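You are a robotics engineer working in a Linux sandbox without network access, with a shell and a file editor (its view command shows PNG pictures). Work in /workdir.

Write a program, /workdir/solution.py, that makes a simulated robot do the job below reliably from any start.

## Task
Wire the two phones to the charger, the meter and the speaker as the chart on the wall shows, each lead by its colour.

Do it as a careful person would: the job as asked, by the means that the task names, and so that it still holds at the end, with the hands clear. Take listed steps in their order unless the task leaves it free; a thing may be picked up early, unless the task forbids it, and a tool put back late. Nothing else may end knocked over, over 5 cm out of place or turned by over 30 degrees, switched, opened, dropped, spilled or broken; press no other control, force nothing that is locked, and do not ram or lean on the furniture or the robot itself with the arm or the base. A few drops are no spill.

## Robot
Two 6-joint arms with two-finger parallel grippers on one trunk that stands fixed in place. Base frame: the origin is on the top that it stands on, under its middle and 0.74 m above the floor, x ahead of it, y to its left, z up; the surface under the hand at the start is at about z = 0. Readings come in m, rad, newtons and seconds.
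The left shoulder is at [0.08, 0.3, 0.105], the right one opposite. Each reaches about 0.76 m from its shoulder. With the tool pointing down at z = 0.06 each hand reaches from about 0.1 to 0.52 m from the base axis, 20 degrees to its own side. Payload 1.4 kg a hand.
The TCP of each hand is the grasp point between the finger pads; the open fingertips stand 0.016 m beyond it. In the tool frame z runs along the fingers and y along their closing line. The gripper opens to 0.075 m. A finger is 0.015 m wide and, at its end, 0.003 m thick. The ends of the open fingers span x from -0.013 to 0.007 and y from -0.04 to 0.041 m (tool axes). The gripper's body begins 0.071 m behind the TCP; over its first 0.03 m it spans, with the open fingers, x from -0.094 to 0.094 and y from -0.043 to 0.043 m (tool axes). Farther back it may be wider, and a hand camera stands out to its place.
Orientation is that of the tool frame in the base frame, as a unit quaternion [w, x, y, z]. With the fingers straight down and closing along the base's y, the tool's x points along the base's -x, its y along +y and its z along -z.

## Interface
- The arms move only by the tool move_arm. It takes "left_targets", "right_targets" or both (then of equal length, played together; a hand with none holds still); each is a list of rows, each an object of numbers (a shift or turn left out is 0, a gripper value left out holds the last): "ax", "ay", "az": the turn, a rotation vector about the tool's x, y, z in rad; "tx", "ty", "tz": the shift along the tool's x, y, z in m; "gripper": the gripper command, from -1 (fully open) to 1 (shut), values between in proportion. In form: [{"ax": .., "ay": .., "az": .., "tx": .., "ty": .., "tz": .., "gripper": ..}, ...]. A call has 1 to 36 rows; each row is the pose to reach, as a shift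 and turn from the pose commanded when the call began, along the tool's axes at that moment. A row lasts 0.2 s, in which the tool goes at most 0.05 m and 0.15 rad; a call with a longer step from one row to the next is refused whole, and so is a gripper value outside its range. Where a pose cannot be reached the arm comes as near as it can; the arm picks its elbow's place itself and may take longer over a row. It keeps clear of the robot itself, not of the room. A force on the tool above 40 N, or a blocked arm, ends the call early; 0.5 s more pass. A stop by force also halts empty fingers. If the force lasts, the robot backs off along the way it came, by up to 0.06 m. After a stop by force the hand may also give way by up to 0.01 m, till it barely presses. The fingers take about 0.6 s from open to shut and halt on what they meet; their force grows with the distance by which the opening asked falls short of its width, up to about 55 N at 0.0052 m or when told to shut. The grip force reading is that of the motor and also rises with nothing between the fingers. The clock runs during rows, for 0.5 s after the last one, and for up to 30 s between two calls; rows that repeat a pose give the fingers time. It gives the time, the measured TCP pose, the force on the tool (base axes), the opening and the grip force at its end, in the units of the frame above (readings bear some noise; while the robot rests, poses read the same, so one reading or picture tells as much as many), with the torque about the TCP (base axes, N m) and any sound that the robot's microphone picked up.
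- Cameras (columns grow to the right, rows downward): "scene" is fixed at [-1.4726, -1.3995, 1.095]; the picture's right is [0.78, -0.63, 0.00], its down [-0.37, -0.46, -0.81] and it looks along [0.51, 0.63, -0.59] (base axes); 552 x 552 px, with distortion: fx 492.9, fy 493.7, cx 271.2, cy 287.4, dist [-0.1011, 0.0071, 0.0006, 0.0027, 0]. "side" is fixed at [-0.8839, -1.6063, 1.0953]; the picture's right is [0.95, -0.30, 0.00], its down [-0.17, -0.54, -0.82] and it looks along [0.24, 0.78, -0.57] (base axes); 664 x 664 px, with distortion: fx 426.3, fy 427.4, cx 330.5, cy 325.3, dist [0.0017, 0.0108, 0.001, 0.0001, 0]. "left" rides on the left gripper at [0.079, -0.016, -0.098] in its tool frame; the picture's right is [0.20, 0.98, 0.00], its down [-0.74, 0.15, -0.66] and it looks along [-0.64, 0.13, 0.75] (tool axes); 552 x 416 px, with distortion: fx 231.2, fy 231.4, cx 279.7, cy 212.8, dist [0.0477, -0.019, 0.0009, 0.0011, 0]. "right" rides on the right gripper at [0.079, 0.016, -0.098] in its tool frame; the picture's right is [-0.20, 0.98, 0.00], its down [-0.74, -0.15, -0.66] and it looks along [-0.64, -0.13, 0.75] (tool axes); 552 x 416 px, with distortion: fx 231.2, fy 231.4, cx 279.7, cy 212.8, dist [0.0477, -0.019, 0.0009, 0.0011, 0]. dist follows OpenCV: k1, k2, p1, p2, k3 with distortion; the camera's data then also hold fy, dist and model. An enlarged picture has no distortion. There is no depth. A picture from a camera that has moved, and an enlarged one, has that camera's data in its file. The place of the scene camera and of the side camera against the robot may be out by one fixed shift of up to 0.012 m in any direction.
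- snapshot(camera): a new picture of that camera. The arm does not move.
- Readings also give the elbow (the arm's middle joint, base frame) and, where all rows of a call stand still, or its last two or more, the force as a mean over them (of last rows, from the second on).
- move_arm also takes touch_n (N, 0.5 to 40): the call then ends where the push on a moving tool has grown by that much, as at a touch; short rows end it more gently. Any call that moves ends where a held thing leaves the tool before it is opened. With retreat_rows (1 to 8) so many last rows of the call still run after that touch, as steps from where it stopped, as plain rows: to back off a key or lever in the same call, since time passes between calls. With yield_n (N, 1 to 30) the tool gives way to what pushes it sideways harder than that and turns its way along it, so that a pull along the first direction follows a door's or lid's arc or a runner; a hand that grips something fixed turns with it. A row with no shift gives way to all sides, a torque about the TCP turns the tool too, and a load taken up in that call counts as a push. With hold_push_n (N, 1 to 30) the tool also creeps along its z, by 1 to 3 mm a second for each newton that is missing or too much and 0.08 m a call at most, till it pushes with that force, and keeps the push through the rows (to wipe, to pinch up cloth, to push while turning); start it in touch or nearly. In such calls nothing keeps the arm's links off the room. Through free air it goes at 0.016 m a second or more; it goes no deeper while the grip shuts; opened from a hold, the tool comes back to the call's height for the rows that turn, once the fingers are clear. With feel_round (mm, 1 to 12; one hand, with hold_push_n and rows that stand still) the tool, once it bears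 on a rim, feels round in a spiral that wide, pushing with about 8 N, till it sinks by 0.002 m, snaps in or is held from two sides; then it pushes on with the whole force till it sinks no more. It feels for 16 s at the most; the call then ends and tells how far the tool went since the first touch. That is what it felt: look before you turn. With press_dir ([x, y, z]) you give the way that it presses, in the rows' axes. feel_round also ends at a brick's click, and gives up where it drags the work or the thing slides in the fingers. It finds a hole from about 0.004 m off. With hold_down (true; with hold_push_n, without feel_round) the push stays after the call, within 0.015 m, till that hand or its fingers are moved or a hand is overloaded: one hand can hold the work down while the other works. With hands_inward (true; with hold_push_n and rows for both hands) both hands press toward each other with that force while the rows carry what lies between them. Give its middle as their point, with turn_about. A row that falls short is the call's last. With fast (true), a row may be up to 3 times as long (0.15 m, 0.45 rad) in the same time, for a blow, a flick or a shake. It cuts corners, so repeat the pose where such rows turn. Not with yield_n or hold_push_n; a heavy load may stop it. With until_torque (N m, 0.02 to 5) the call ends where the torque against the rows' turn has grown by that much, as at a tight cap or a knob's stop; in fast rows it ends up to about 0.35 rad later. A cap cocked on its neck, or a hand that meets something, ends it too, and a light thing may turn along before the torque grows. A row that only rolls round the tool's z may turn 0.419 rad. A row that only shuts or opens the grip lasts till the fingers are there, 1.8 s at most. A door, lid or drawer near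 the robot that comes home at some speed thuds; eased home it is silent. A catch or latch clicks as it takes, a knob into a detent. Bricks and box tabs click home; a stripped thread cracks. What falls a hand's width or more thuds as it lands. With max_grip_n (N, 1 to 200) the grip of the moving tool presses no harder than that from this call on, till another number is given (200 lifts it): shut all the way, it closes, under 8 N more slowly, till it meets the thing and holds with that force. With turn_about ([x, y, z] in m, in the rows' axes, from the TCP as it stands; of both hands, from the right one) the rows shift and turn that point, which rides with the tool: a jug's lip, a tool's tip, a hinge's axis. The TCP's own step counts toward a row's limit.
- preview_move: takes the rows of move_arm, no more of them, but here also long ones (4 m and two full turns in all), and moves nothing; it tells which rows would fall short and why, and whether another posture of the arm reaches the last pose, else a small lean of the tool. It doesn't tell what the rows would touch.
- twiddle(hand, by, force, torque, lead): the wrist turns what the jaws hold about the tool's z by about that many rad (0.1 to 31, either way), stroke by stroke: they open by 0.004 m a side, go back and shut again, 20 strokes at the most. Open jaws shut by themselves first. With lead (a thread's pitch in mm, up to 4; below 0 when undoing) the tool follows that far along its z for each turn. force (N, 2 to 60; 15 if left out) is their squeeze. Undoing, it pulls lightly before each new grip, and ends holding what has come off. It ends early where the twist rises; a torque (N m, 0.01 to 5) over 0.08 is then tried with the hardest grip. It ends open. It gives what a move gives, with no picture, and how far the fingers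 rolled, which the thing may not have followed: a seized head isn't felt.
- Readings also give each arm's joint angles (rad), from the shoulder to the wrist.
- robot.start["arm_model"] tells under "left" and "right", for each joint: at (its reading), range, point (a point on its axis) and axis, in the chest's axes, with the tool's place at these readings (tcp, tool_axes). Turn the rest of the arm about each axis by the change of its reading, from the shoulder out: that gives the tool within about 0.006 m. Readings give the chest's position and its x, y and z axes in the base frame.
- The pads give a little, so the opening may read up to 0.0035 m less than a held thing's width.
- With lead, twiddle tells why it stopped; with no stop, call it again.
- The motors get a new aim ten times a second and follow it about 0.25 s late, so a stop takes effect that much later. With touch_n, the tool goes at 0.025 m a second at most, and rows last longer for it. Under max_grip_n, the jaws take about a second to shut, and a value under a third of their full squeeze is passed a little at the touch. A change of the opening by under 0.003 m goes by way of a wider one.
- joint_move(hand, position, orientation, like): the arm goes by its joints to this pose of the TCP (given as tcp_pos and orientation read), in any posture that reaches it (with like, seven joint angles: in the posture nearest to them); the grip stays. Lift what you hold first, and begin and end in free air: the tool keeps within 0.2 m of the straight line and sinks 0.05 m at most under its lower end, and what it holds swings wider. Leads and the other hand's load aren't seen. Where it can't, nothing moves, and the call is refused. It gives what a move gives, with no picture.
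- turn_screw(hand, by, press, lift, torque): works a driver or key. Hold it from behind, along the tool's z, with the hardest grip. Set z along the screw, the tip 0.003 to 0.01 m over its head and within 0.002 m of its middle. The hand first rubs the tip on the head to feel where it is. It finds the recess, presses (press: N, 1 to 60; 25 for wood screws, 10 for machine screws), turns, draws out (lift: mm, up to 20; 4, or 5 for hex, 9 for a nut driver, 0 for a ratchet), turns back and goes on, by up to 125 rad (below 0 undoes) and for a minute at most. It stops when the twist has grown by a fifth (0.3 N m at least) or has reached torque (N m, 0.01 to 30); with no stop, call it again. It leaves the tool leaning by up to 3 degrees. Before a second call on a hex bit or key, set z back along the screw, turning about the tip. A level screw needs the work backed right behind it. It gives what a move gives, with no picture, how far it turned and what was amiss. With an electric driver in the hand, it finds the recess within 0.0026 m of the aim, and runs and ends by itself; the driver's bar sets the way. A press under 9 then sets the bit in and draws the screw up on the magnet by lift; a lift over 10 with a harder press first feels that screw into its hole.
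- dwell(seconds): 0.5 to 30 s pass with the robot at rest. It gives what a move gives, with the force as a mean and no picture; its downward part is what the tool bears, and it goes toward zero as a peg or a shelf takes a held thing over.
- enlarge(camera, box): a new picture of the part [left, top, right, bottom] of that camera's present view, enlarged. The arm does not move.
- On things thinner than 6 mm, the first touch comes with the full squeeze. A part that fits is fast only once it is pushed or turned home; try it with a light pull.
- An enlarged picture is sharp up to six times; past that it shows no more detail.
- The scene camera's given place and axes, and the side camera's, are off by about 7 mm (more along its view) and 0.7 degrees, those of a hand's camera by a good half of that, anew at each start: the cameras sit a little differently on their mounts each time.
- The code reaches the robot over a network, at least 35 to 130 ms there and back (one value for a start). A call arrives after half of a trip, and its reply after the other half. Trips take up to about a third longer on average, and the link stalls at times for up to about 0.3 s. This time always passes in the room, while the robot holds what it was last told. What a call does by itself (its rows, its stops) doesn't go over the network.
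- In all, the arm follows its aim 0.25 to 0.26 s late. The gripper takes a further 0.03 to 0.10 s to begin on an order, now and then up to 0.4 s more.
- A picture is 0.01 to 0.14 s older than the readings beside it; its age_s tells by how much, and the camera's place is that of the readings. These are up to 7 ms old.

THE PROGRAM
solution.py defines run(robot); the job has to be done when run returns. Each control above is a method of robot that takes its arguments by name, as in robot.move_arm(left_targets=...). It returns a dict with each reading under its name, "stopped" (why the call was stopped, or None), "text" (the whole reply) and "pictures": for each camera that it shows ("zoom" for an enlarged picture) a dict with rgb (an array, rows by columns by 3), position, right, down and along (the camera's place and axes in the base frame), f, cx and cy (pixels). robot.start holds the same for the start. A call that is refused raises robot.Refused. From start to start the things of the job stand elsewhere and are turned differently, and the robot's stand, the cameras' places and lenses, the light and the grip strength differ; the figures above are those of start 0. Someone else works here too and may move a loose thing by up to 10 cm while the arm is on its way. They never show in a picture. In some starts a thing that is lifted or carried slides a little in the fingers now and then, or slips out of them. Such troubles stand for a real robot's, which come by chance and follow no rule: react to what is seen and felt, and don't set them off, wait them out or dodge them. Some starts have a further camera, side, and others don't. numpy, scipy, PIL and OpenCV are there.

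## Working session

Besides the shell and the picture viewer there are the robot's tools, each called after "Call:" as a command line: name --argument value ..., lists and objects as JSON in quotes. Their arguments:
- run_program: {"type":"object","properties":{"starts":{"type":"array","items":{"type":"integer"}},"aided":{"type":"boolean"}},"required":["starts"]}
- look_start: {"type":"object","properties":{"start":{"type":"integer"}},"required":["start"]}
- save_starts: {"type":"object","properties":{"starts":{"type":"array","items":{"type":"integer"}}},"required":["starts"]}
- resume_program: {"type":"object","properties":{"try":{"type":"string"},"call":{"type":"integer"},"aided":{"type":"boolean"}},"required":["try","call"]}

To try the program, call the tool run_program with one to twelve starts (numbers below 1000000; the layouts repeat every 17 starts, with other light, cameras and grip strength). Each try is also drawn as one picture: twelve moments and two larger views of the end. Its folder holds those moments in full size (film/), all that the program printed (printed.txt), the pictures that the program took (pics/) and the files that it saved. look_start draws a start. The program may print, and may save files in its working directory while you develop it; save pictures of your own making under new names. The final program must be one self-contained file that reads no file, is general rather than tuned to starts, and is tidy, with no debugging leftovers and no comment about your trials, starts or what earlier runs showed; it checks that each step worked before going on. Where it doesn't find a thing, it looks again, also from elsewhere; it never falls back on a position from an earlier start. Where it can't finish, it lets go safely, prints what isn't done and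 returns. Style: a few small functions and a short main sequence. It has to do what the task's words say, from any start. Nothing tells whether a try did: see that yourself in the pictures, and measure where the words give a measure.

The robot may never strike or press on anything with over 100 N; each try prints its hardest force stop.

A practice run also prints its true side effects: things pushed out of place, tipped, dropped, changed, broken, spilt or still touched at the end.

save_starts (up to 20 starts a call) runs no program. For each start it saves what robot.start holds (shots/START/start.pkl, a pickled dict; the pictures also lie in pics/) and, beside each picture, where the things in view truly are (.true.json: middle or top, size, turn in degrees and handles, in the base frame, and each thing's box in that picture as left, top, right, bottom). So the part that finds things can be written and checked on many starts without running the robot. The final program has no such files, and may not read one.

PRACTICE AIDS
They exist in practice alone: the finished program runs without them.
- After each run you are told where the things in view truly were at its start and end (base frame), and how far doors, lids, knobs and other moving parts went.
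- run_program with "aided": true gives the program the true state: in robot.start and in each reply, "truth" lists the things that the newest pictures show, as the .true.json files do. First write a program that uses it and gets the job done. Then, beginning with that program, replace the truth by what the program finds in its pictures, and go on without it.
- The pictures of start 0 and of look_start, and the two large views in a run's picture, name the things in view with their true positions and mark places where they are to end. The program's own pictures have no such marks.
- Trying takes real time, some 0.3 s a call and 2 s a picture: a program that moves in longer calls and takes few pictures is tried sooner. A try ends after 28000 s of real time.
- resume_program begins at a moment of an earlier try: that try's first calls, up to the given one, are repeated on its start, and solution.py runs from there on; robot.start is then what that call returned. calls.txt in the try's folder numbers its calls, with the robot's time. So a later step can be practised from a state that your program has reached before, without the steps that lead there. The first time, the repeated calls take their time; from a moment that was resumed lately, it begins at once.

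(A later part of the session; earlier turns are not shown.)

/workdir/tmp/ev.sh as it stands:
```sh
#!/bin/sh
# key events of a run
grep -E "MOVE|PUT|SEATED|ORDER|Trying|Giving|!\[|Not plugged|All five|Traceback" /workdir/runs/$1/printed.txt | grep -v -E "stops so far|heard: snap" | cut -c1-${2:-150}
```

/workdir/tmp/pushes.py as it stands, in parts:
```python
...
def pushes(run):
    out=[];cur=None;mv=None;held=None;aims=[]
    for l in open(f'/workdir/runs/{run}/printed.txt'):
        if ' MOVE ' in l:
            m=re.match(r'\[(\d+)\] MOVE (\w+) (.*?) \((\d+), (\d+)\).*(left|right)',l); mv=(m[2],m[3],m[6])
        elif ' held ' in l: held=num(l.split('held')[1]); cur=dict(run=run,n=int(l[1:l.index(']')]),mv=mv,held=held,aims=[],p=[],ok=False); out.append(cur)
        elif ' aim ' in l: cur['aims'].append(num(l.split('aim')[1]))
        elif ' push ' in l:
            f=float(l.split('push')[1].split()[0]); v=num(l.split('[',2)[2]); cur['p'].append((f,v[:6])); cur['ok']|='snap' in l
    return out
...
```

```bash
cd /workdir && sed -i "s/        if ' MOVE ' in l:/        if not l.startswith('['): continue\n        if ' MOVE ' in l:/" tmp/pushes.py; python3 tmp/pushes.py 'USB|meter IN' 014_start0 014_start2 014_start4 014_start10
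```

```text
t0  147 pink phone U r -- h( 0.2 -0.7 -0.6| 0.4  2.1 -0.2) 3 -0.3  0.5  1.0            yz (-0.4 1.2) (-0.3 1.2)
t0  166 pink phone U r -- h( 0.2 -0.7 -0.6| 0.3  2.1 -0.2) 2 -1.0  0.6  0.9            yz (0.2 1.3) (0.3 1.1)
t0  183 pink phone U r -- h( 0.3 -0.7 -0.7| 0.2  2.1 -0.2) 3 -0.8 -0.2 -0.1            yz (-0.7 -3.6) (-0.7 -3.3)
t0  219 pink phone U r -- h( 0.7 -0.6 -0.6| 0.2  0.6 -0.2) 4 -0.4 -0.3  0.1            yz (0.3 -3.0) (0.2 -3.4)
t0  240 pink phone U r OK h( 0.8 -0.6 -0.5| 0.2  0.2 -0.2) 3  1.2  2.2  2.3  3.5  7.3  yz (0.8 0.4) (0.3 1.2)
t0  335 meter IN     r -- h(-0.7 -0.6 -2.7| 0.1 -0.0 -0.3) 3  0.3  0.9  1.5            yz (1.5 0.7) (1.3 0.7)
t0  354 meter IN     r -- h(-0.7 -0.6 -2.7| 0.1 -0.0 -0.3) 5 -0.2  1.1  1.8            yz (0.7 0.5) (0.8 0.6)
t0  377 meter IN     r -- h(-0.7 -0.6 -2.7| 0.1 -0.1 -0.3) 3  0.4  1.4  1.8            yz (1.1 0.4) (0.9 0.4)
t0  449 meter IN     r -- h(-1.3 -0.5 -0.6|-0.0 -0.2 -0.1) 1  0.1  0.7  1.6            yz (0.7 0.9) (0.8 0.9)
t0  464 meter IN     r -- h(-1.3 -0.5 -0.6| 0.1 -0.2 -0.1) 5  0.2  0.8  1.6            yz (0.3 1.0) (0.5 0.9)
t0  487 meter IN     r -- h(-1.3 -0.6 -0.6| 0.1 -0.3 -0.1) 4  0.1  0.3  0.5            yz (0.3 -1.9) (0.0 -2.1)
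t0  556 meter IN     r -- h(-0.5 -0.7 -2.1|-1.5  1.6 -0.4) 3  0.5  0.7  1.4            yz (1.6 1.0) (1.1 0.9)
t0  575 meter IN     r -- h(-0.5 -0.7 -2.0|-0.8  1.5 -0.4) 5 -0.2  0.7  1.4            yz (1.2 1.0) (1.1 0.9)
t0  598 meter IN     r -- h(-0.5 -0.7 -2.0|-0.4  1.5 -0.4) 1  0.1  0.3  0.5            yz (-0.9 -3.2) (-0.8 -3.6)
t0 1261 white phone  r -- h(-2.8 -0.2 -0.6|-0.2  0.2  0.7) 4  0.2  1.1  1.7            yz (0.1 0.8) (0.3 0.7)
t0 1284 white phone  r -- h(-2.9 -0.4 -0.6|-0.0  0.2  0.3) 3 -0.4  0.9  1.6            yz (-0.2 0.7) (0.2 0.8)
t0 1305 white phone  r -- h(-3.0 -0.4 -0.6| 0.4  0.3  0.1) 2 -0.4  0.7  1.5            yz (0.4 0.6) (0.3 0.6)
t0 1373 white phone  r -- h(-0.5 -0.2 -1.9| 0.5 -0.7  0.9) 3 -0.5  0.9  1.5            yz (0.4 0.8) (0.5 0.9)
t0 1392 white phone  r -- h(-0.6 -0.2 -1.9| 0.6 -0.6  0.9) 2 -0.9  0.6  1.2            yz (1.0 0.8) (1.2 0.9)
t0 1409 white phone  r -- h(-0.4 -0.3 -1.9|-0.1 -0.9  0.6) 1  0.7  0.9  1.4            yz (-1.0 1.4) (-0.7 0.9)
t0 1443 white phone  r -- h( 0.0 -0.4 -3.0|-0.4  0.2  0.4) 1 -0.7  0.8  1.2            yz (0.9 0.8) (0.9 0.8)
t0 1458 white phone  r -- h( 0.2 -0.5 -3.0|-0.4  0.1  0.1) 4 -0.9  0.8  1.5            yz (-0.6 0.9) (-0.3 0.9)
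t0 1479 white phone  r -- h( 0.3 -0.3 -3.0|-0.4  0.2  0.6) 2  0.0  0.6  1.1            yz (2.1 0.5) (1.6 0.6)
t0 1513 white phone  r -- h(-0.6 -0.4 -3.6|-1.4  0.0  0.6) 2 -0.9  0.6  1.0            yz (1.1 0.9) (1.0 0.9)
t0 1530 white phone  r -- h(-0.3 -0.4 -3.7|-1.3 -0.1  0.5) 2 -0.3  0.8  1.2            yz (1.0 0.9) (1.1 0.9)
t0 1547 white phone  r -- h(-0.4 -0.5 -3.6|-1.0 -0.1  0.2) 1 -0.7  0.8  1.4            yz (0.9 0.5) (0.8 0.5)
t0 1579 white phone  r -- h( 0.4 -0.3 -1.8| 1.0 -0.1  0.6) 1 -0.4  1.0  1.7            yz (0.7 0.6) (0.9 0.6)
t0 1596 white phone  r -- h( 0.5 -0.1 -1.7| 1.0 -0.1  0.9) 1  0.6  1.0  1.5            yz (0.1 2.0) (-0.2 0.8)
t0 1611 white phone  r -- h( 0.5 -0.2 -1.8| 0.9 -0.1  0.7) 4 -0.1  1.0  1.3            yz (1.3 0.7) (1.3 0.7)
t0 1650 white phone  l OK h( 1.4  0.6 -0.2|-0.4 -0.3 -0.2) 1  0.8  1.8  2.6  3.7  7.3  yz (-0.1 0.3) (-0.4 0.5)
t2   89 pink phone U r -- h(-2.9 -0.4 -2.3|-0.0 -0.1 -0.1) 2 -0.2  0.7  1.2            yz (0.0 0.6) (-0.2 0.6)
t2  106 pink phone U r -- h(-2.5 -0.2 -2.4|-0.1 -0.3  0.6) 3 -0.5  1.1  1.6            yz (0.6 0.5) (1.0 0.5)
t2  125 pink phone U r -- h(-2.3 -0.2 -2.5|-0.1 -0.3  0.7) 5 -0.3  1.1  1.8            yz (-0.0 0.5) (0.7 0.5)
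t2  197 pink phone U r -- h(-1.8 -0.2 -0.6|-0.1 -0.3  0.4) 1 -0.2  0.7  1.3            yz (0.3 0.8) (0.5 0.8)
t2  212 pink phone U r -- h(-1.7 -0.3 -0.7|-0.1 -0.3  0.3) 2 -0.1  0.4  1.1            yz (0.3 0.8) (0.5 0.9)
t2  229 pink phone U r -- h(-1.6 -0.3 -0.7|-0.0 -0.4  0.4) 5  0.6  0.7  1.4            yz (-0.3 0.2) (-0.1 0.2)
t2  271 pink phone U r -- h( 0.3 -0.1 -1.6| 0.1 -0.2  0.7) 5 -1.0  0.1  0.5            yz (1.5 0.6) (1.5 0.8)
t2  294 pink phone U r -- h( 0.4 -0.1 -1.5| 0.1 -0.7  0.6) 2 -0.7  0.2  1.0            yz (-0.1 0.9) (0.2 1.0)
t2  311 pink phone U r -- h( 0.2 -0.0 -1.4| 0.1 -0.7  0.8) 1 -1.2 -0.3 -0.1            yz (-0.1 -2.5) (0.0 -2.8)
t2  343 pink phone U r -- h( 0.3 -0.2 -3.2|-0.2 -0.0  0.8) 5  1.0  1.3  1.6            yz (0.9 0.5) (0.9 0.8)
t2  366 pink phone U r -- h( 0.3 -0.2 -3.3|-0.2 -0.1  0.8) 2  0.3  0.8  1.6            yz (1.0 0.8) (1.2 0.8)
t2  383 pink phone U r -- h(-0.2 -0.3 -3.1|-0.2 -0.0  0.3) 5 -0.3  0.5  0.9            yz (1.3 0.6) (1.4 0.7)
t2  423 pink phone U r -- h(-1.6 -0.4 -3.1| 0.0  0.6 -0.1) 1 -1.2 -0.6 -0.4            yz (-0.7 -3.0) (-0.3 -3.5)
t2  438 pink phone U r -- h(-0.8 -0.2 -3.3|-0.1  0.5  0.7) 1  0.0  0.8  1.5            yz (0.0 0.8) (0.2 0.8)
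t2  453 pink phone U r -- h(-0.9 -0.2 -3.3|-0.1  0.5  0.7) 3  0.8  1.2  1.5            yz (0.9 0.3) (0.8 0.3)
t2  489 pink phone U r -- h(-0.4 -0.3 -0.6| 0.1 -0.2  0.3) 4 -0.5  0.0  0.5            yz (0.3 -2.3) (0.5 -3.1)
t2  510 pink phone U r -- h(-0.4 -0.3 -0.6|-0.0 -0.2  0.3) 4 -0.6  0.5  1.3            yz (0.9 0.8) (0.8 0.8)
t2  531 pink phone U r -- h(-0.5 -0.2 -0.6|-0.0 -0.2  0.4) 4 -0.4  0.0  0.4            yz (0.5 -2.4) (0.7 -3.1)
t2  569 pink phone U r -- h( 0.5 -0.2 -1.3| 0.1 -0.2  0.7) 3  0.1  1.0  1.8            yz (0.3 0.8) (0.4 0.8)
t2  588 pink phone U r -- h( 0.4 -0.2 -1.3| 0.1 -0.1  0.5) 2 -0.5  0.9  1.3            yz (0.1 0.7) (0.1 0.8)
t2  605 pink phone U r -- h( 0.5 -0.1 -1.3| 0.3 -0.1  0.7) 5 -0.9  0.5  1.5            yz (1.1 0.8) (1.1 0.8)
t2  693 meter IN     l -- h(-0.1  0.5 -2.1|-0.2 -0.2  0.1) 5 -0.3  0.4  0.9            yz (-1.3 0.7) (-1.3 0.7)
t2  716 meter IN     l -- h( 0.1  0.4 -2.1|-0.1 -0.3 -0.2) 1 -0.4  0.4  1.4            yz (0.1 0.7) (-0.2 0.7)
t2  731 meter IN     l -- h(-0.0  0.5 -2.1|-0.1 -0.3  0.0) 3 -0.3  0.3  0.3            yz (-0.9 -2.3) (-1.0 -2.6)
t2  804 meter IN     l -- h(-0.9  0.5 -3.2|-0.5  0.6  0.0) 4 -1.2 -0.0  0.3            yz (-1.2 1.0) (-1.2 1.0)
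t2  825 meter IN     l -- h(-0.8  0.5 -3.2|-0.4  0.5  0.2) 2 -1.0  0.2  0.9            yz (-0.6 0.9) (-0.7 1.0)
t2  842 meter IN     l -- h(-0.8  0.6 -3.2|-0.5  0.5  0.3) 2 -0.7 -0.5 -0.3            yz (0.1 -1.5) (-0.0 -2.4)
t2  894 meter IN     l -- h( 2.3  0.7 -2.4|-0.9  0.5  0.9) 5 -1.0 -0.8 -0.6            yz (-0.1 -2.6) (-0.1 -3.0)
t2  917 meter IN     l -- h( 2.4  0.6 -2.3|-0.7 -0.0  0.6) 1 -1.3  0.0  0.5            yz (0.7 1.0) (0.3 1.0)
t2  932 meter IN     l -- h( 2.4  0.6 -2.3|-0.5 -0.1  0.6) 3 -0.8 -0.7 -0.5            yz (-0.6 -2.4) (-0.8 -3.1)
t2  968 meter IN     l -- h( 3.5  0.4 -2.4|-1.1  0.3  0.5) 3 -2.0 -1.4 -0.7            yz (-0.5 0.5) (-0.7 0.5)
t2  987 meter IN     l -- h( 3.7  0.4 -1.8|-1.0 -1.3  0.4) 2 -1.9 -0.9 -0.2            yz (-0.4 0.6) (-0.7 0.5)
t2 1006 meter IN     l -- h( 3.3  0.3 -1.2|-0.8 -2.3  0.3) 1 -2.3 -2.2 -1.9            yz (-1.2 -3.5) (-1.2 -3.6)
t2 1038 meter IN     l -- h(-1.1  0.6 -4.0|-0.2  0.5  0.4) 3 -1.1 -0.0  0.7            yz (-0.3 0.9) (-0.6 1.0)
t2 1057 meter IN     l -- h(-1.1  0.6 -4.0|-0.2  0.5  0.4) 5 -1.3 -0.4  0.1            yz (-1.3 1.0) (-1.3 1.0)
t2 1080 meter IN     l -- h(-1.1  0.6 -4.0|-0.2  0.5  0.5) 3 -0.7 -0.6 -0.5            yz (-1.3 -2.7) (-1.6 -3.2)
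t2 1116 meter IN     l -- h( 0.5  0.6 -3.7| 0.1  0.5  0.3) 2 -1.0 -0.3  0.1            yz (-1.2 1.0) (-1.2 1.0)
t2 1133 meter IN     l -- h( 0.5  0.6 -3.7| 0.1  0.5  0.4) 1 -0.7 -0.2  0.2            yz (-1.0 1.0) (-1.1 1.0)
t2 1148 meter IN     l -- h( 0.5  0.6 -3.7|-0.1  0.6  0.5) 1 -0.8 -0.7 -0.5            yz (-0.5 -2.0) (-0.7 -2.6)
t2 1368 white phone  l OK h(-2.5  0.4 -0.7|-0.4 -0.2 -0.6) 2  0.7  1.9  2.3  3.8  7.6  yz (0.4 0.6) (-0.1 0.6)
t4   72 pink phone U r -- h( 0.8 -0.6 -3.2|-0.1 -0.2 -0.5) 1 -0.1  1.1  1.8            yz (0.3 0.5) (0.3 0.5)
t4   87 pink phone U r -- h( 0.8 -0.5 -3.2|-0.1 -0.3 -0.2) 1 -0.8  1.1  1.6            yz (-0.9 0.5) (-0.2 0.5)
t4  102 pink phone U r OK h( 1.0 -0.5 -3.2|-0.1 -0.3 -0.1) 3  0.6  1.4  2.1  3.6  6.6  yz (0.3 -0.2) (0.2 0.2)
t4  195 meter IN     l -- h(-1.9  0.4 -3.2| 0.3  0.2 -0.0) 2 -0.7  0.7  1.3            yz (-0.6 0.6) (-1.1 0.7)
t4  212 meter IN     l -- h(-1.9  0.4 -3.2| 0.2  0.2 -0.1) 4 -1.0  0.5  1.2            yz (0.8 0.7) (0.2 0.7)
t4  235 meter IN     l -- h(-2.0  0.4 -3.2| 0.2  0.2 -0.1) 1 -0.4 -0.1  0.1            yz (-0.2 -2.4) (-0.6 -3.7)
t4  313 meter IN     r OK h(-0.8 -0.4 -1.6| 0.1 -0.2  0.3) 2 -0.0  0.8  2.2  2.9  6.5  yz (0.5 1.1) (0.8 1.2)
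t4  535 white phone  l -- h(-1.1  0.3 -0.6|-0.6  0.1 -0.7) 4  0.5  1.9  1.8            yz (-1.2 0.2) (-1.3 0.5)
t4  556 white phone  l -- h(-1.8  0.2 -0.4|-0.7  0.1 -0.5) 1 -0.2  0.6  1.2            yz (0.0 0.6) (0.0 0.7)
t4  571 white phone  l -- h(-1.2  0.3 -0.5|-0.6  0.0 -0.5) 1  0.6  1.1  1.7            yz (-1.1 0.3) (-1.2 0.6)
t4  649 white phone  l OK h(-0.4  0.3 -0.5|-1.2 -0.1 -0.5) 2  0.1  1.2  2.2  3.4  7.6  yz (0.0 0.4) (-0.5 0.7)
10  118 pink phone U r -- h(-1.3 -0.5 -2.0| 0.2  0.3 -0.1) 1 -0.3  1.0  2.0            yz (0.5 0.3) (0.8 0.4)
10  133 pink phone U r -- h(-1.2 -0.4 -2.0| 0.2  0.3  0.0) 3 -0.6  1.0  1.9            yz (0.1 0.4) (0.8 0.3)
10  152 pink phone U r -- h(-1.2 -0.5 -2.1| 0.3  0.3 -0.0) 3  0.4  1.1  2.0            yz (1.0 0.1) (0.9 0.3)
10  245 pink phone U r -- h(-1.5 -0.5 -0.5| 0.3 -0.0 -0.3) 5 -0.2  0.1  0.9            yz (2.1 -0.2) (1.3 0.8)
10  268 pink phone U r -- h(-1.5 -0.5 -0.6| 0.3 -0.1 -0.1) 2  0.9  0.6  1.9            yz (1.4 0.7) (1.2 0.5)
10  285 pink phone U r OK h(-1.4 -0.5 -0.6| 0.4 -0.2 -0.0) 3  1.1  0.8  2.2  2.2  6.4  yz (0.9 0.6) (0.3 1.2)
10  320 meter IN     l -- h(-0.4  0.6 -0.4|-0.1 -0.4  0.3) 1 -0.2  1.2  1.8            yz (0.0 0.5) (-0.2 0.5)
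10  335 meter IN     l -- h(-0.4  0.6 -0.4|-0.1 -0.8  0.3) 2  0.2  1.1  1.7            yz (-0.4 0.7) (-0.7 0.7)
10  352 meter IN     l -- h(-0.4  0.6 -0.4|-0.1 -0.7  0.2) 3 -0.1  1.1  1.9            yz (-0.1 0.5) (-0.5 0.5)
10  426 meter IN     l -- h(-0.2  0.6 -0.6|-0.2 -0.4  0.1) 5 -0.3  0.8  1.2            yz (-1.1 0.8) (-1.1 0.9)
10  449 meter IN     l -- h(-0.1  0.6 -0.6|-0.3 -0.4  0.2) 3 -0.7  0.7  1.2            yz (-1.4 0.8) (-1.2 0.8)
10  468 meter IN     l -- h(-0.1  0.6 -0.6|-0.2 -0.4  0.2) 5  0.3  1.2  1.6            yz (-0.9 0.5) (-1.0 0.5)
10  510 meter IN     l -- h(-0.1  0.4 -3.5|-0.3  0.4 -0.2) 4 -0.2  0.4  0.9            yz (-1.0 0.8) (-1.1 0.8)
10  531 meter IN     l -- h(-0.1  0.5 -3.5|-0.2  0.4  0.2) 4 -0.3  0.3  0.7            yz (-1.4 0.9) (-1.3 0.9)
10  552 meter IN     l -- h(-0.1  0.6 -3.5|-0.3  0.4  0.4) 1 -0.2 -0.1  0.1            yz (0.1 -2.1) (-0.1 -2.3)
10  584 meter IN     l -- h( 3.3  0.6 -1.3|-0.4 -0.1  0.6) 5 -0.2 -0.1  0.1            yz (0.3 -1.9) (0.1 -2.6)
10  607 meter IN     l -- h( 3.3  0.7 -1.4|-0.4  0.0  0.6) 1 -0.8  0.6  1.2            yz (0.3 0.8) (0.3 0.8)
10  622 meter IN     l -- h( 3.2  0.6 -1.3|-0.4 -0.0  0.6) 2 -0.1  0.3  0.7            yz (-1.5 0.5) (-1.2 0.5)
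10  656 meter IN     l -- h( 2.1  0.5 -2.2|-0.3 -0.1 -0.0) 5  0.7  1.1  1.7            yz (0.9 0.6) (0.5 0.4)
10  679 meter IN     l -- h( 2.0  0.7 -2.0|-0.5 -0.7  0.5) 3 -0.6  0.4  0.9            yz (-1.0 0.9) (-1.1 0.8)
10  698 meter IN     l -- h( 2.0  0.7 -2.0|-0.5 -0.6  0.6) 5 -0.1  0.1  0.2            yz (-0.8 -2.3) (-0.7 -2.1)
10  738 meter IN     l -- h( 4.3  0.9 -0.5|-0.6  0.2  1.0) 2 -0.0  1.1  1.8            yz (-0.2 0.8) (-0.5 0.8)
10  755 meter IN     l -- h( 4.1  0.8 -0.5|-0.4  0.2  0.8) 5 -0.5  0.6  1.1            yz (-0.8 0.9) (-0.9 0.8)
10  778 meter IN     l -- h( 4.0  0.8 -0.4|-0.3  0.2  0.8) 4  0.3  1.1  1.6            yz (-0.6 0.6) (-0.6 0.7)
10  816 meter IN     l -- h(-0.3  0.6 -2.3|-0.4  0.3  0.3) 2 -0.4  0.9  1.5            yz (-0.6 0.4) (-0.7 0.4)
10  833 meter IN     l -- h(-0.4  0.6 -2.0|-0.4 -0.6  0.4) 2 -1.4  0.5  1.2            yz (0.2 0.9) (-0.5 0.9)
10  850 meter IN     l -- h(-0.4  0.6 -2.0|-0.4 -0.6  0.4) 3 -1.0 -0.0  0.2            yz (-2.4 0.1) (-2.6 -0.1)
10  886 meter IN     l -- h(-3.6  0.5 -3.1| 0.0 -0.1  0.1) 5 -0.3 -0.2 -0.1            yz (-2.5 -1.8) (-2.3 -2.5)
10  909 meter IN     l -- h(-3.6  0.5 -3.1|-0.0 -0.1  0.2) 5 -0.4  0.3  0.7            yz (-1.0 0.9) (-1.0 0.9)
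10  932 meter IN     l -- h(-3.5  0.5 -3.1|-0.1 -0.2  0.2) 1 -0.3 -0.2 -0.0            yz (-0.6 -2.5) (-0.6 -4.0)
10  964 meter IN     l -- h(-1.0  0.6 -3.0| 0.1  0.5  0.4) 5 -0.9  0.2  0.5            yz (-1.1 1.0) (-1.1 0.9)
10  987 meter IN     l -- h(-1.0  0.6 -3.0| 0.0  0.4  0.5) 3 -0.4  0.2  0.5            yz (-1.2 0.9) (-1.1 0.9)
10 1006 meter IN     l -- h(-1.0  0.6 -3.0|-0.1  0.4  0.5) 5 -0.3 -0.1 -0.0            yz (0.9 -2.1) (0.5 -2.8)
```

```bash
cd /workdir && python3 tmp/pushes.py 'charger|OUT|5 V|AUX|jack' 014_start0 014_start2 014_start4 014_start10; tmp/ev.sh 014_start0
```

```text
t0  112 meter OUT    r OK h(-1.8 -0.5 -1.7| 0.1 -0.8 -0.0) 3  0.0  1.4  2.6  4.2  5.0  9.2 yz (0.9 0.6) (0.5 1.9)
t0  416 charger 2    r OK h(-2.5 -0.5 -3.3| 0.4 -0.3 -0.3) 3  0.5  1.6  2.8  4.7  9.4  yz (1.1 0.3) (0.6 0.4)
t0  650 white phone  l OK h(-0.6  0.1 -1.9|-0.0  0.3 -0.2) 2  0.7  1.9  5.7  6.9 11.6  yz (-0.8 0.9) (-0.7 1.1)
t0  681 speaker AUX  l OK h(-1.1  0.3 -1.9|-0.0 -0.3  0.0) 2 -0.9  2.2  5.9  7.4 11.9  yz (-0.2 0.3) (-0.4 1.6)
t0  713 speaker 5 V  l OK h( 0.0  1.2 -1.1|-0.3  3.2  0.2) 5  1.7  4.9  6.9  8.1 10.9 11.2 yz (-0.0 1.3) (0.4 0.5)
t0 1342 charger 1    r OK h(-1.4 -0.5 -0.7| 0.1 -0.1 -0.1) 2 -0.0  1.2  2.3  3.8  9.2  yz (-0.6 0.8) (0.5 0.9)
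t2  166 meter OUT    r OK h(-1.1 -0.4 -3.0|-0.2 -0.2  0.1) 2  0.7  2.4  4.0  4.5  9.3  yz (-0.1 0.4) (0.6 1.5)
t2  771 charger 2    l OK h(-1.9  0.4 -2.4| 0.2 -0.1 -0.3) 3 -0.4  0.7  2.4  3.4  8.5  yz (-0.2 0.6) (-0.2 0.7)
t2 1181 white phone  l OK h(-2.2  0.4 -0.3| 0.0 -0.1 -0.0) 5  0.7  2.8  6.5  8.2 12.8  yz (-0.2 0.8) (-0.3 1.8)
t2 1218 speaker AUX  l OK h(-2.2  0.4 -0.9|-0.2 -0.1 -0.0) 1 -0.5  2.3  6.1  8.0 12.5  yz (-0.3 0.0) (-0.3 1.3)
t2 1269 charger 5 V  l OK h(-0.1  0.4 -1.5|-0.2 -0.6 -0.6) 1  1.3  3.2  4.6  5.4  8.5 10.2 yz (-0.3 0.4) (-0.3 0.5)
t2 1300 speaker 5 V  l OK h( 4.2  0.5  0.5| 0.5 -2.7 -0.5) 3  1.7  3.4  4.8  6.1 10.5  yz (-0.3 0.5) (-0.3 0.5)
t2 1399 charger 1    l OK h( 0.2  0.4 -2.4|-0.7 -0.3 -0.5) 4 -0.1  1.2  2.7  3.6  7.7  yz (-0.2 1.1) (-0.4 1.1)
t4  135 meter OUT    r OK h(-0.4 -0.4 -3.3| 0.1  0.4  0.2) 5  1.2  2.0  3.3  4.3  8.9  yz (-0.1 0.2) (0.4 1.7)
t4  281 charger 2    l OK h(-2.4  0.4 -0.5| 0.1 -0.2 -0.1) 2 -0.5  0.8  2.3  3.5  8.3  yz (0.3 0.6) (-0.4 0.7)
t4  346 white phone  l OK h(-2.1  0.3 -0.2|-0.1 -0.4 -0.0) 1  1.3  3.8  7.3  8.7 13.2  yz (-0.4 0.8) (-0.3 0.9)
t4  375 speaker AUX  l OK h(-2.1  0.4  0.2|-0.1 -1.5 -0.0) 1  1.7  3.8  7.4  8.9 13.5  yz (-0.3 0.8) (-0.2 0.9)
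t4  424 charger 5 V  l OK h( 0.7  0.3 -2.2|-0.3 -0.1 -0.8) 4  0.2  2.1  3.9  4.9  8.3  yz (-0.4 0.4) (-0.3 0.7)
t4  459 speaker 5 V  l OK h(-1.1  0.3 -0.6|-0.1  0.6 -0.6) 3  1.2  2.4  3.9  4.8  9.2  yz (-0.5 0.7) (-0.5 0.8)
t4  604 charger 1    l OK h( 1.0  0.5 -2.5|-0.1 -0.4 -0.0) 1  0.6  1.5  3.2  4.3  8.9  yz (-0.4 0.6) (-1.3 0.7)
10  189 meter OUT    r -- h(-1.8 -0.4 -0.9| 0.1 -0.5 -0.0) 5  0.9  1.1  1.2            yz (0.1 -3.4) (0.2 -3.8)
10  212 meter OUT    r OK h(-1.7 -0.4 -0.9| 0.1 -0.6  0.2) 2  1.2  2.6  3.6  5.2  6.0 10.0 yz (0.2 0.2) (0.6 0.7)
10  393 charger 2    l OK h(-2.6  0.5 -2.3| 0.3 -0.3 -0.1) 3 -0.5  0.9  2.0  3.5  8.5  yz (-0.8 0.7) (-0.3 0.7)
10 1047 white phone  l OK h(-2.2  0.3 -0.3|-0.1  0.1 -0.0) 1  1.8  4.0  7.6  8.9 13.4  yz (-0.3 0.8) (-0.3 2.6)
10 1076 speaker AUX  l -- h(-0.1  0.2 -1.5|-0.0  0.1  0.0) 3 -0.8 -0.7 -0.5            yz (-0.8 -0.3) (-0.7 -0.1)
10 1095 speaker AUX  l OK h(-0.2  0.2 -1.5|-0.0 -0.0  0.0) 3  1.3  2.0  5.3  7.2  9.2 11.9 yz (-0.4 1.3) (-0.3 1.4)
10 1133 speaker 5 V  l OK h(-0.2  0.4 -1.2|-0.1 -0.1 -0.4) 5  2.0  3.0  4.7  5.8  9.8  yz (-0.2 1.1) (-0.1 0.9)
10 1170 charger 5 V  l OK h(-1.4  0.7 -0.6|-0.3 -0.3 -0.1) 4  2.3  3.9  5.5  6.8 11.0  yz (-0.1 0.4) (-0.0 0.4)
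[43] ORDER ['purple', 'orange', 'black', 'red', 'blue']
[50] MOVE blue white phone USB (13, 8) [-74.0 -252.3 3.0 | 0.4 -0.1 -10.4] False right 40 0 66.4
[57] PUT [-210. -260.    4.] 0 0.124
  ![58] right hand out of reach, approached as far as the arm can: row 10 (row 10: the arm would meet the robot's body; short by 0.016 m and 0.0 rad)
  ![59] right hand out of reach, approached as far as the arm can: row 1 (row 1: the arm would meet the robot's body; short by 0.008 m and 0.0 rad)
[67] MOVE blue white phone USB (13, 8) [-158.4 -230.2 2.9 | -1.5 1.2 26.6] False right 40 0 84.7
[74] PUT [-210. -210.    4.] 0 0.048
[88] MOVE purple pink phone USB (13, 8) [-159.9 -89.7 2.2 | -1.3 1.1 3.2] False right 40 0 108.8
[95] PUT [-100. -260.    4.] 0 0.005
[103] MOVE purple meter OUT (16, 9) [-158.6 -37.0 1.7 | -2.8 -0.9 63.6] True right 40 0 128.0
[133] SEATED meter OUT
[138] MOVE purple pink phone USB (13, 8) [-79.9 -271.5 2.9 | 0.9 2.7 -18.7] True right 40 0 168.4
[201] PUT [ -80. -300.    4.] 0 0.042
Trying again: a purple plug does not go into pink phone USB
[210] MOVE purple pink phone USB (13, 8) [-34.0 -313.9 3.2 | 0.9 2.1 -16.3] True right 40 0 243.4
[259] SEATED pink phone USB
[267] MOVE red charger 5 V (11, 11) [-72.4 -124.9 3.6 | 0.4 0.9 59.9] False right 40 0 302.4
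[274] PUT [-210. -150.    4.] 0 0.132
[286] MOVE red speaker 5 V (11, 11) [-121.6 -98.6 3.6 | 0.8 1.1 64.6] False right 40 0 327.1
[293] PUT [-130.  -40.    4.] 0 0.07
[303] MOVE red speaker 5 V (11, 11) [-117.4 -57.9 4.1 | -1.1 4.3 34.8] False right 40 0 349.3
[310] PUT [-130.  -30.    4.] 0 0.035
[326] MOVE orange meter IN (13, 8) [-85.2 52.6 4.7 | -0.9 0.8 19.8] True right 40 0 374.3
[395] PUT [ -90. -140.    4.] 0 0.012
Trying again: a orange plug does not go into meter IN
[406] MOVE orange charger 2 (16, 9) [-104.1 81.6 3.0 | -1.8 -1.2 70.6] True right 40 0 460.2
[435] SEATED charger 2
[440] MOVE orange meter IN (13, 8) [-37.4 -144.8 3.9 | -0.2 0.6 -7.4] True right 40 0 505.4
[507] PUT [-200. -150.    4.] 0 0.102
Trying again: a orange plug does not go into meter IN
[516] MOVE orange meter IN (13, 8) [-177.5 -162.6 2.9 | 14.7 -3.7 -31.2] True right 40 0 586.9
[525] PUT [-120. -120.    4.] 0 0.034
Trying again: a orange plug has shifted in the fingers
[534] MOVE orange meter IN (13, 8) [-104.3 -122.5 4.7 | 11.3 1.6 0.1] True right 40 0 609.8
  ![542] stopped in row 9 (right hand): the held thing left the tool; the commanded pose is now the measured one
Trying again: stopped in row 9 (right hand): the held thing left the tool; the commanded pose is now the measured one
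[547] MOVE orange meter IN (13, 8) [-87.3 -134.6 4.7 | 8.8 2.6 1.3] True right 40 0 625.1
[612] PUT [-230. -170.    4.] 0 0.135
Trying again: a orange plug does not go into meter IN
[621] MOVE orange meter IN (13, 8) [-205.0 -187.1 2.8 | 8.6 -3.1 -42.2] True right 40 0 704.1
[630] PUT [-120. -120.    4.] 0 0.034
Trying again: a orange plug has shifted in the fingers
[641] MOVE black white phone jack (10, 10) [-81.2 178.5 6.9 | -0.4 0.6 -12.3] True left 40 0 731.5
[667] SEATED white phone jack
[672] MOVE black speaker AUX (10, 10) [-65.3 234.8 6.3 | 2.8 0.2 33.6] True left 40 0 765.0
[698] SEATED speaker AUX
[704] MOVE red speaker 5 V (11, 11) [-110.9 -49.9 4.6 | -1.0 4.5 29.0] True left 40 0 799.7
  ![712] heard: pop
  ![716] heard: pop
[738] SEATED speaker 5 V
[770] MOVE red charger 5 V (11, 11) [-90.5 24.9 5.2 | -2.5 25.4 -151.5] False left 5 0 850.0
Trying again: a red plug is no longer where it was
[831] MOVE red charger 5 V (11, 11) [-87.4 26.9 3.8 | 5.7 17.7 -157.5] False left 40 3 927.8
Trying again: a red plug is no longer where it was
[878] MOVE red charger 5 V (11, 11) [-90.5 24.8 5.1 | 0.4 26.6 -151.9] False left 5 0 968.2
Trying again: a red plug is no longer where it was
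[925] MOVE red charger 5 V (11, 11) [-90.3 24.9 4.9 | -0.6 26.9 -151.6] False left 5 0 1020.6
Trying again: a red plug is no longer where it was
[972] MOVE red charger 5 V (11, 11) [-90.3 25.1 4.9 | -2.6 26.1 -151.2] False left 5 0 1074.4
Trying again: a red plug is no longer where it was
[1034] MOVE red charger 5 V (11, 11) [-87.1 27.1 3.9 | 5.0 19.0 -156.8] False left 40 3 1143.9
Trying again: a red plug is no longer where it was
[1089] MOVE red charger 5 V (11, 11) [-90.9 23.3 7.0 | -7.9 -18.6 157.6] False right 5 0 1198.1
Trying again: a red plug is no longer where it was
  ![1095] right hand out of reach, approached as far as the arm can: row 19 (row 19: joint 4 at its end (1 is at the shoulder); short by 0.006 m and 0
[1137] MOVE red charger 5 V (11, 11) [-90.6 24.9 5.0 | 0.0 26.0 -152.1] False left 5 0 1253.9
Trying again: a red plug is no longer where it was
[1207] MOVE red charger 5 V (11, 11) [-45.5 -8.4 3.9 | -4.8 0.2 -32.7] True left 40 0 1328.2
Trying again: a red plug is no longer where it was
[1218] MOVE blue white phone USB (13, 8) [-182.9 -192.2 2.5 | -2.3 0.9 29.3] False right 40 0 1344.1
[1225] PUT [-100.  -40.    4.] 0 0.11
[1235] MOVE blue charger 1 (16, 9) [-127.5 -281.3 3.7 | 1.3 0.8 -60.5] False right 40 0 1365.6
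[1242] PUT [-210. -120.    4.] 0 0.136
[1252] MOVE blue white phone USB (13, 8) [-112.4 -46.7 3.6 | -0.0 1.5 -3.5] True right 40 0 1387.8
[1323] PUT [-210.   70.    4.] 0 0.11
Trying again: a blue plug does not go into white phone USB
[1333] MOVE blue charger 1 (16, 9) [-178.6 -118.5 3.4 | 0.1 0.7 -39.0] True right 40 0 1472.1
[1359] SEATED charger 1
[1364] MOVE blue white phone USB (13, 8) [-185.7 88.5 2.1 | -1.6 -0.8 81.0] True right 40 0 1507.8
[1423] PUT [-210.  120.    4.] 0 0.121
Trying again: a blue plug does not go into white phone USB
[1433] MOVE blue white phone USB (13, 8) [-187.3 131.7 4.4 | -8.1 -3.7 47.0] True right 40 0 1585.0
[1495] PUT [-260.   70.    4.] 0 0.16
Trying again: a blue plug does not go into white phone USB
[1504] MOVE blue white phone USB (13, 8) [-236.4 86.7 3.5 | -8.0 -3.3 40.7] True right 40 0 1669.8
[1561] PUT [-210.   50.    4.] 0 0.112
Trying again: a blue plug does not go into white phone USB
[1570] MOVE blue white phone USB (13, 8) [-190.4 56.8 4.9 | -2.9 -0.5 17.4] True right 40 0 1740.3
[1631] PUT [-210.   90.    4.] 0 0.112
Trying again: a blue plug does not go into white phone USB
[1641] MOVE blue white phone USB (13, 8) [-190.3 95.1 4.7 | -9.4 -0.4 19.7] True left 40 0 1819.0
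[1665] SEATED white phone USB
Not plugged in: speaker AUX, charger 5 V, charger 2, meter IN, pink phone USB
```

```bash
cd /workdir && tmp/ev.sh 014_start10 | awk '!/does not go|orange meter IN/' | head -70
```

```text
[66] ORDER ['purple', 'orange', 'black', 'red', 'blue']
[73] MOVE blue charger 1 (16, 9) [-143.5 -281.4 2.9 | 0.4 0.6 -32.8] False right 40 0 95.0
[80] PUT [-170. -310.    4.] 0 0.041
[90] MOVE blue white phone USB (13, 8) [-113.0 -236.6 3.6 | -0.5 1.3 -3.5] False right 40 0 116.8
[97] PUT [-210. -260.    4.] 0 0.087
[109] MOVE purple pink phone USB (13, 8) [-31.4 -165.8 4.6 | -0.8 1.0 14.5] True right 40 0 137.3
[170] PUT [-100. -260.    4.] 0 0.005
[180] MOVE purple meter OUT (16, 9) [-45.0 -114.1 4.5 | -1.4 0.9 27.1] True right 40 0 215.3
[231] SEATED meter OUT
[236] MOVE purple pink phone USB (13, 8) [-67.4 -277.9 2.5 | 1.1 0.3 -29.3] True right 40 0 277.9
[304] SEATED pink phone USB
[372] PUT [ -90. -120.    4.] 0 0.028
[384] MOVE orange charger 2 (16, 9) [-54.1 81.9 3.7 | -1.2 0.1 40.4] True left 40 0 441.6
[412] SEATED charger 2
[492] PUT [-140. -150.    4.] 0 0.051
[566] PUT [-100. -130.    4.] 0 0.017
[638] PUT [-170. -150.    4.] 0 0.08
[720] PUT [-100. -150.    4.] 0 0.006
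[798] PUT [-100. -120.    4.] 0 0.028
[868] PUT [-130. -150.    4.] 0 0.031
[946] PUT [ -80. -130.    4.] 0 0.026
[1028] PUT [-130. -150.    4.] 0 0.073
[1038] MOVE black white phone jack (10, 10) [-38.4 199.7 6.7 | 8.2 0.7 5.8] True left 40 0 1178.5
[1062] SEATED white phone jack
[1067] MOVE black speaker AUX (10, 10) [-42.7 254.3 6.1 | 2.2 -0.3 30.9] True left 40 0 1210.9
[1116] SEATED speaker AUX
[1124] MOVE red speaker 5 V (11, 11) [-96.6 -2.5 4.5 | 0.3 0.7 -10.5] True left 40 0 1271.8
[1156] SEATED speaker 5 V
[1161] MOVE red charger 5 V (11, 11) [-108.5 -47.4 4.2 | -0.2 0.0 -71.4] True left 40 0 1314.5
[1191] SEATED charger 5 V
[1201] MOVE blue white phone USB (13, 8) [-195.1 -263.7 2.1 | -1.0 3.5 -0.0] False left 40 0 1367.7
[1208] PUT [-240.  -70.    4.] 0 0.198
  ![1210] left hand out of reach, approached as far as the arm can: row 3 (row 3: the arm would meet the robot's body; short by 0.009 m and 0.0 rad)
[1218] MOVE blue charger 1 (16, 9) [-186.2 -287.4 4.2 | 0.3 1.4 -42.9] False left 40 0 1389.6
[1225] PUT [-220. -120.    4.] 0 0.148
  ![1227] left hand out of reach, approached as far as the arm can: row 1 (row 1: the arm would meet the robot's body; short by 0.005 m and 0.0 rad)
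  ![1229] left hand out of reach, approached as far as the arm can: row 1 (row 1: the arm would meet the robot's body; short by 0.019 m and 0.0 rad)
  ![1230] left hand out of reach, approached as far as the arm can: row 1 (row 1: the arm would meet the robot's body; short by 0.016 m and 0.0 rad)
[1235] MOVE blue white phone USB (13, 8) [-217.7 -61.8 2.9 | -0.3 -0.1 21.5] False left 40 0 1411.8
  ![1239] left hand out of reach, approached as far as the arm can: row 1 (row 1: the arm would meet the robot's body; short by 0.004 m and 0.0 rad)
  ![1244] left hand out of reach, approached as far as the arm can: row 2 (row 2: the arm would meet the robot's body; short by 0.005 m and 0.0 rad)
  ![1249] left hand out of reach, approached as far as the arm can: row 2 (row 2: the arm would meet the robot's body; short by 0.009 m and 0.0 rad)
  ![1254] left hand out of reach, approached as far as the arm can: row 3 (row 3: the arm would meet the robot's body; short by 0.009 m and 0.0 rad)
Trying again: the fingers do not close on a blue plug alone
[1265] MOVE blue white phone USB (13, 8) [-215.7 -60.8 1.9 | -0.6 1.3 20.9] False left 40 0 1446.0
  ![1269] left hand out of reach, approached as far as the arm can: row 1 (row 1: the arm would meet the robot's body; short by 0.005 m and 0.0 rad)
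  ![1274] left hand out of reach, approached as far as the arm can: row 3 (row 3: the arm would meet the robot's body; short by 0.009 m and 0.0 rad)
  ![1279] left hand out of reach, approached as far as the arm can: row 2 (row 2: the arm would meet the robot's body; short by 0.008 m and 0.0 rad)
  ![1284] left hand out of reach, approached as far as the arm can: row 3 (row 3: the arm would meet the robot's body; short by 0.008 m and 0.0 rad)
Trying again: the fingers do not close on a blue plug alone
[1295] MOVE blue white phone USB (13, 8) [-215.6 -61.0 1.8 | -0.6 1.5 20.9] False left 40 0 1480.0
  ![1299] left hand out of reach, approached as far as the arm can: row 2 (row 2: the arm would meet the robot's body; short by 0.01 m and 0.0 rad)
  ![1304] left hand out of reach, approached as far as the arm can: row 3 (row 3: the arm would meet the robot's body; short by 0.01 m and 0.0 rad)
  ![1309] left hand out of reach, approached as far as the arm can: row 2 (row 2: the arm would meet the robot's body; short by 0.009 m and 0.0 rad)
  ![1314] left hand out of reach, approached as far as the arm can: row 2 (row 2: the arm would meet the robot's body; short by 0.005 m and 0.0 rad)
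Trying again: the fingers do not close on a blue plug alone
[1325] MOVE blue white phone USB (13, 8) [-215.7 -60.7 2.0 | -0.6 1.3 20.9] False left 40 0 1515.3
  ![1329] left hand out of reach, approached as far as the arm can: row 1 (row 1: the arm would meet the robot's body; short by 0.004 m and 0.0 rad)
  ![1334] left hand out of reach, approached as far as the arm can: row 2 (row 2: the arm would meet the robot's body; short by 0.004 m and 0.0 rad)
  ![1339] left hand out of reach, approached as far as the arm can: row 2 (row 2: the arm would meet the robot's body; short by 0.008 m and 0.0 rad)
  ![1344] left hand out of reach, approached as far as the arm can: row 2 (row 2: the arm would meet the robot's body; short by 0.003 m and 0.0 rad)
Trying again: the fingers do not close on a blue plug alone
[1355] MOVE blue white phone USB (13, 8) [-215.6 -60.9 1.8 | -0.5 1.4 20.9] False left 40 0 1550.0
  ![1359] left hand out of reach, approached as far as the arm can: row 1 (row 1: the arm would meet the robot's body; short by 0.004 m and 0.0 rad)
  ![1364] left hand out of reach, approached as far as the arm can: row 2 (row 2: the arm would meet the robot's body; short by 0.004 m and 0.0 rad)
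  ![1369] left hand out of reach, approached as far as the arm can: row 2 (row 2: the arm would meet the robot's body; short by 0.008 m and 0.0 rad)
  ![1374] left hand out of reach, approached as far as the arm can: row 3 (row 3: the arm would meet the robot's body; short by 0.009 m and 0.0 rad)
Trying again: the fingers do not close on a blue plug alone
[1385] MOVE blue white phone USB (13, 8) [-215.6 -60.9 1.8 | -0.4 1.5 20.9] False left 40 0 1584.6
  ![1389] left hand out of reach, approached as far as the arm can: row 1 (row 1: the arm would meet the robot's body; short by 0.005 m and 0.0 rad)
```

```bash
cd /workdir && grep -n -A14 "^\[262\] MOVE" runs/014_start4/printed.txt | cut -c1-420; grep -A28 "^\[704\] MOVE" runs/014_start0/printed.txt | cut -c1-200; ls runs/014_start0 | grep -E "^d(69|70|71|72|73|74)" | tr '\n' ' '; grep -rl preview runs/*/calls.txt; cat tmp/mm.py
```

```text
253:[262] MOVE orange charger 2 (16, 9) [-85.6 79.9 3.6 | -3.0 -0.8 50.3] True right 40 0 291.2
254-[264]  plug [-88.0 82.8 5.7 | -0.1 0.9 51.0] [0.7 3.6 2.2 | 3.2 0.2 0.7] 0.98
255-  ![265] stops so far: 1, the hardest at 40 N
256-  ![265] stopped in row 4 (right hand): the force on the tool passed its limit at 40 N (the readings are from after the stop); the commanded pose is now the measured one
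257-Trying again: stopped in row 4 (right hand): the force on the tool passed its limit at 40 N (the readings are from after the stop); the commanded pose is now the measured one
258-  ![266] stops so far: 1, the hardest at 40 N
259-  ![267] stops so far: 1, the hardest at 40 N
260-  ![268] stops so far: 1, the hardest at 40 N
261-  ![269] stops so far: 1, the hardest at 40 N
262-[270]   shelf 0 0.88 326 [0.2 0.1 0.0 | 0.1 -0.2 -0.2]
263-[270]  spot orange 1.0 [-85.6 80.0 4.0 | 0.0 0.0 50.0]
264-[271]   examine orange (16, 9) [-86.0 79.8 4.0 | -2.5 0.3 50.0] 1.0
265-[271]   examine orange (9, 16) [-90.9 79.6 10.3 | 16.7 5.3 51.9] 0.39
266-[271]   examine orange (13, 8) [-87.5 81.0 4.5 | -1.8 -1.7 50.6] 0.58
267-[271]   examine orange (8, 13) [-85.6 77.1 5.7 | 0.7 3.9 48.5] 0.54
[704] MOVE red speaker 5 V (11, 11) [-110.9 -49.9 4.6 | -1.0 4.5 29.0] True left 40 0 799.7
[706]  plug [-110.8 -48.8 3.3 | 3.4 5.3 29.1] [0.6 1.0 -1.2 | 4.3 -0.3 0.3] 0.73
[708]  miss [0.9 0.0 1.9 | 0.0 -0.2 0.1]
[709]  width 10.7 (11, 11) 8.1
[711]  firm 9.799999999999999 48.8
  ![712] heard: pop
[713]  held [0.0 1.2 -1.1 | -0.3 3.2 0.2] 0.65
[715]   shelf 0 0.89 87 [-0.9 -1.9 -2.1 | 0.3 0.2 -0.3]
  ![716] heard: pop
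[717]   shelf 0 0.85 88 [-1.4 -0.9 -2.3 | 0.3 0.2 -0.1]
[717]  aim [-1.6 9.3 -1.1 | 1.9 0.8 0.4]
[719]   shelf 0 0.87 84 [-1.1 -0.9 -1.9 | 0.0 0.2 -0.3]
[719]  aim [-1.6 6.6 -1.2 | 1.2 0.4 1.0]
[721]   shelf 0 0.86 84 [-0.8 -0.5 -1.7 | 0.2 0.2 -0.1]
[721]  aim [-0.7 1.0 -1.0 | 0.2 -0.1 -0.3]
[723]   shelf 0 0.89 84 [-0.8 -0.5 -1.6 | 0.2 0.1 -0.0]
[723]  aim [-0.8 0.7 -1.1 | 0.2 -0.0 0.2]
[725]   shelf 0 0.87 87 [-1.1 -0.6 -1.7 | 0.2 0.2 -0.0]
[725]  aim [0.0 0.5 -0.1 | 0.1 0.2 0.2]
[727]   shelf 0 0.88 88 [-1.0 -0.3 -1.5 | 0.2 0.2 -0.0]
[727]   push 0 [1.7 -0.0 1.3 | 0.1 0.1 0.2] [-1.7  0.4  0.1] 
[729]   shelf 0 0.83 87 [-0.6 -0.6 -1.7 | 0.1 0.3 0.0]
[729]   push 2 [4.9 0.4 0.6 | 0.0 0.2 -0.1] [-1.8  0.3  0. ] 
[731]   shelf 0 0.77 91 [0.0 -0.5 -1.8 | 0.2 0.4 0.0]
[731]   push 4.5 [6.9 0.3 0.6 | 0.0 0.3 -0.0] [-5.5  0.3  0.2] 
[733]   shelf 0 0.85 91 [0.7 -0.3 -1.9 | 0.1 0.5 0.1]
[733]   push 7 [8.1 0.3 0.6 | 0.2 0.4 -0.2] [-8.   0.1  0.9] 
[735]   shelf 0 0.86 91 [1.0 -0.4 -1.9 | 0.2 0.6 0.3]
[735]   push 10 [10.9 0.4 0.6 | 0.1 0.0 -0.1] [-12.4   1.    0.4] 
d702_over.jpg d703_examine.jpg d704_examine.jpg d706_plug.jpg d710_shut.jpg d713_held.jpg d742_over.jpg d743_examine.jpg d744_examine.jpg d745_examine.jpg d746_examine.jpg d749_over.jpg runs/003_start0/calls.txt
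import sys,cv2,numpy as np,json,os
# usage: mm.py out cols cell files...   (hand pictures are turned upright)
out=sys.argv[1]; cols=int(sys.argv[2]); cell=int(sys.argv[3]); fs=sys.argv[4:]
ims=[]
for f in fs:
    im=cv2.imread(f)
    j=f[:-4]+'.json'
    if os.path.exists(j):
        c=json.load(open(j))
        if 'down' in c and c['down'][2]>0: im=np.rot90(im,2)
    s=cell/max(im.shape[:2])
    im=cv2.resize(im,None,fx=s,fy=s,interpolation=cv2.INTER_AREA if s<1 else cv2.INTER_CUBIC)
    im=np.ascontiguousarray(im)
    p=f.split('/')
    cv2.putText(im,(p[1][:3]+' ' if p[0]=='runs' else '')+p[-1][:-4],(4,14),0,0.45,(0,255,255),1)
    ims.append(im)
rows=[]
for i in range(0,len(ims),cols):
    g=ims[i:i+cols]; h=max(x.shape[0] for x in g)
    r=np.zeros((h,cell*cols,3),np.uint8)
    for k,x in enumerate(g): r[:x.shape[0],k*cell:k*cell+x.shape[1]]=x
    rows.append(r)
cv2.imwrite(out,np.vstack(rows))
```

```bash
cd /workdir && R=runs/014_start0; python3 tmp/mm.py tmp/a.png 3 460 $R/d702_over.jpg $R/d703_examine.jpg $R/d706_plug.jpg $R/d710_shut.jpg $R/d713_held.jpg $R/d742_over.jpg; grep -i -B1 -A8 preview runs/003_start0/printed.txt | head -60
```

```text
---- preview 0.18 s real []
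every row is in reach
---- move 0.94 s real []
clock: 1.1
left_tcp_pos: [0.3958, 0.2974, 0.1477]
left_orientation: [-0.011, 0.0, 1.0, -0.002]
left_ft_force: [0.6, -0.2, 0.5]
left_ft_torque: [-0.03, 0.02, 0.02]
left_width: 0.0748
```

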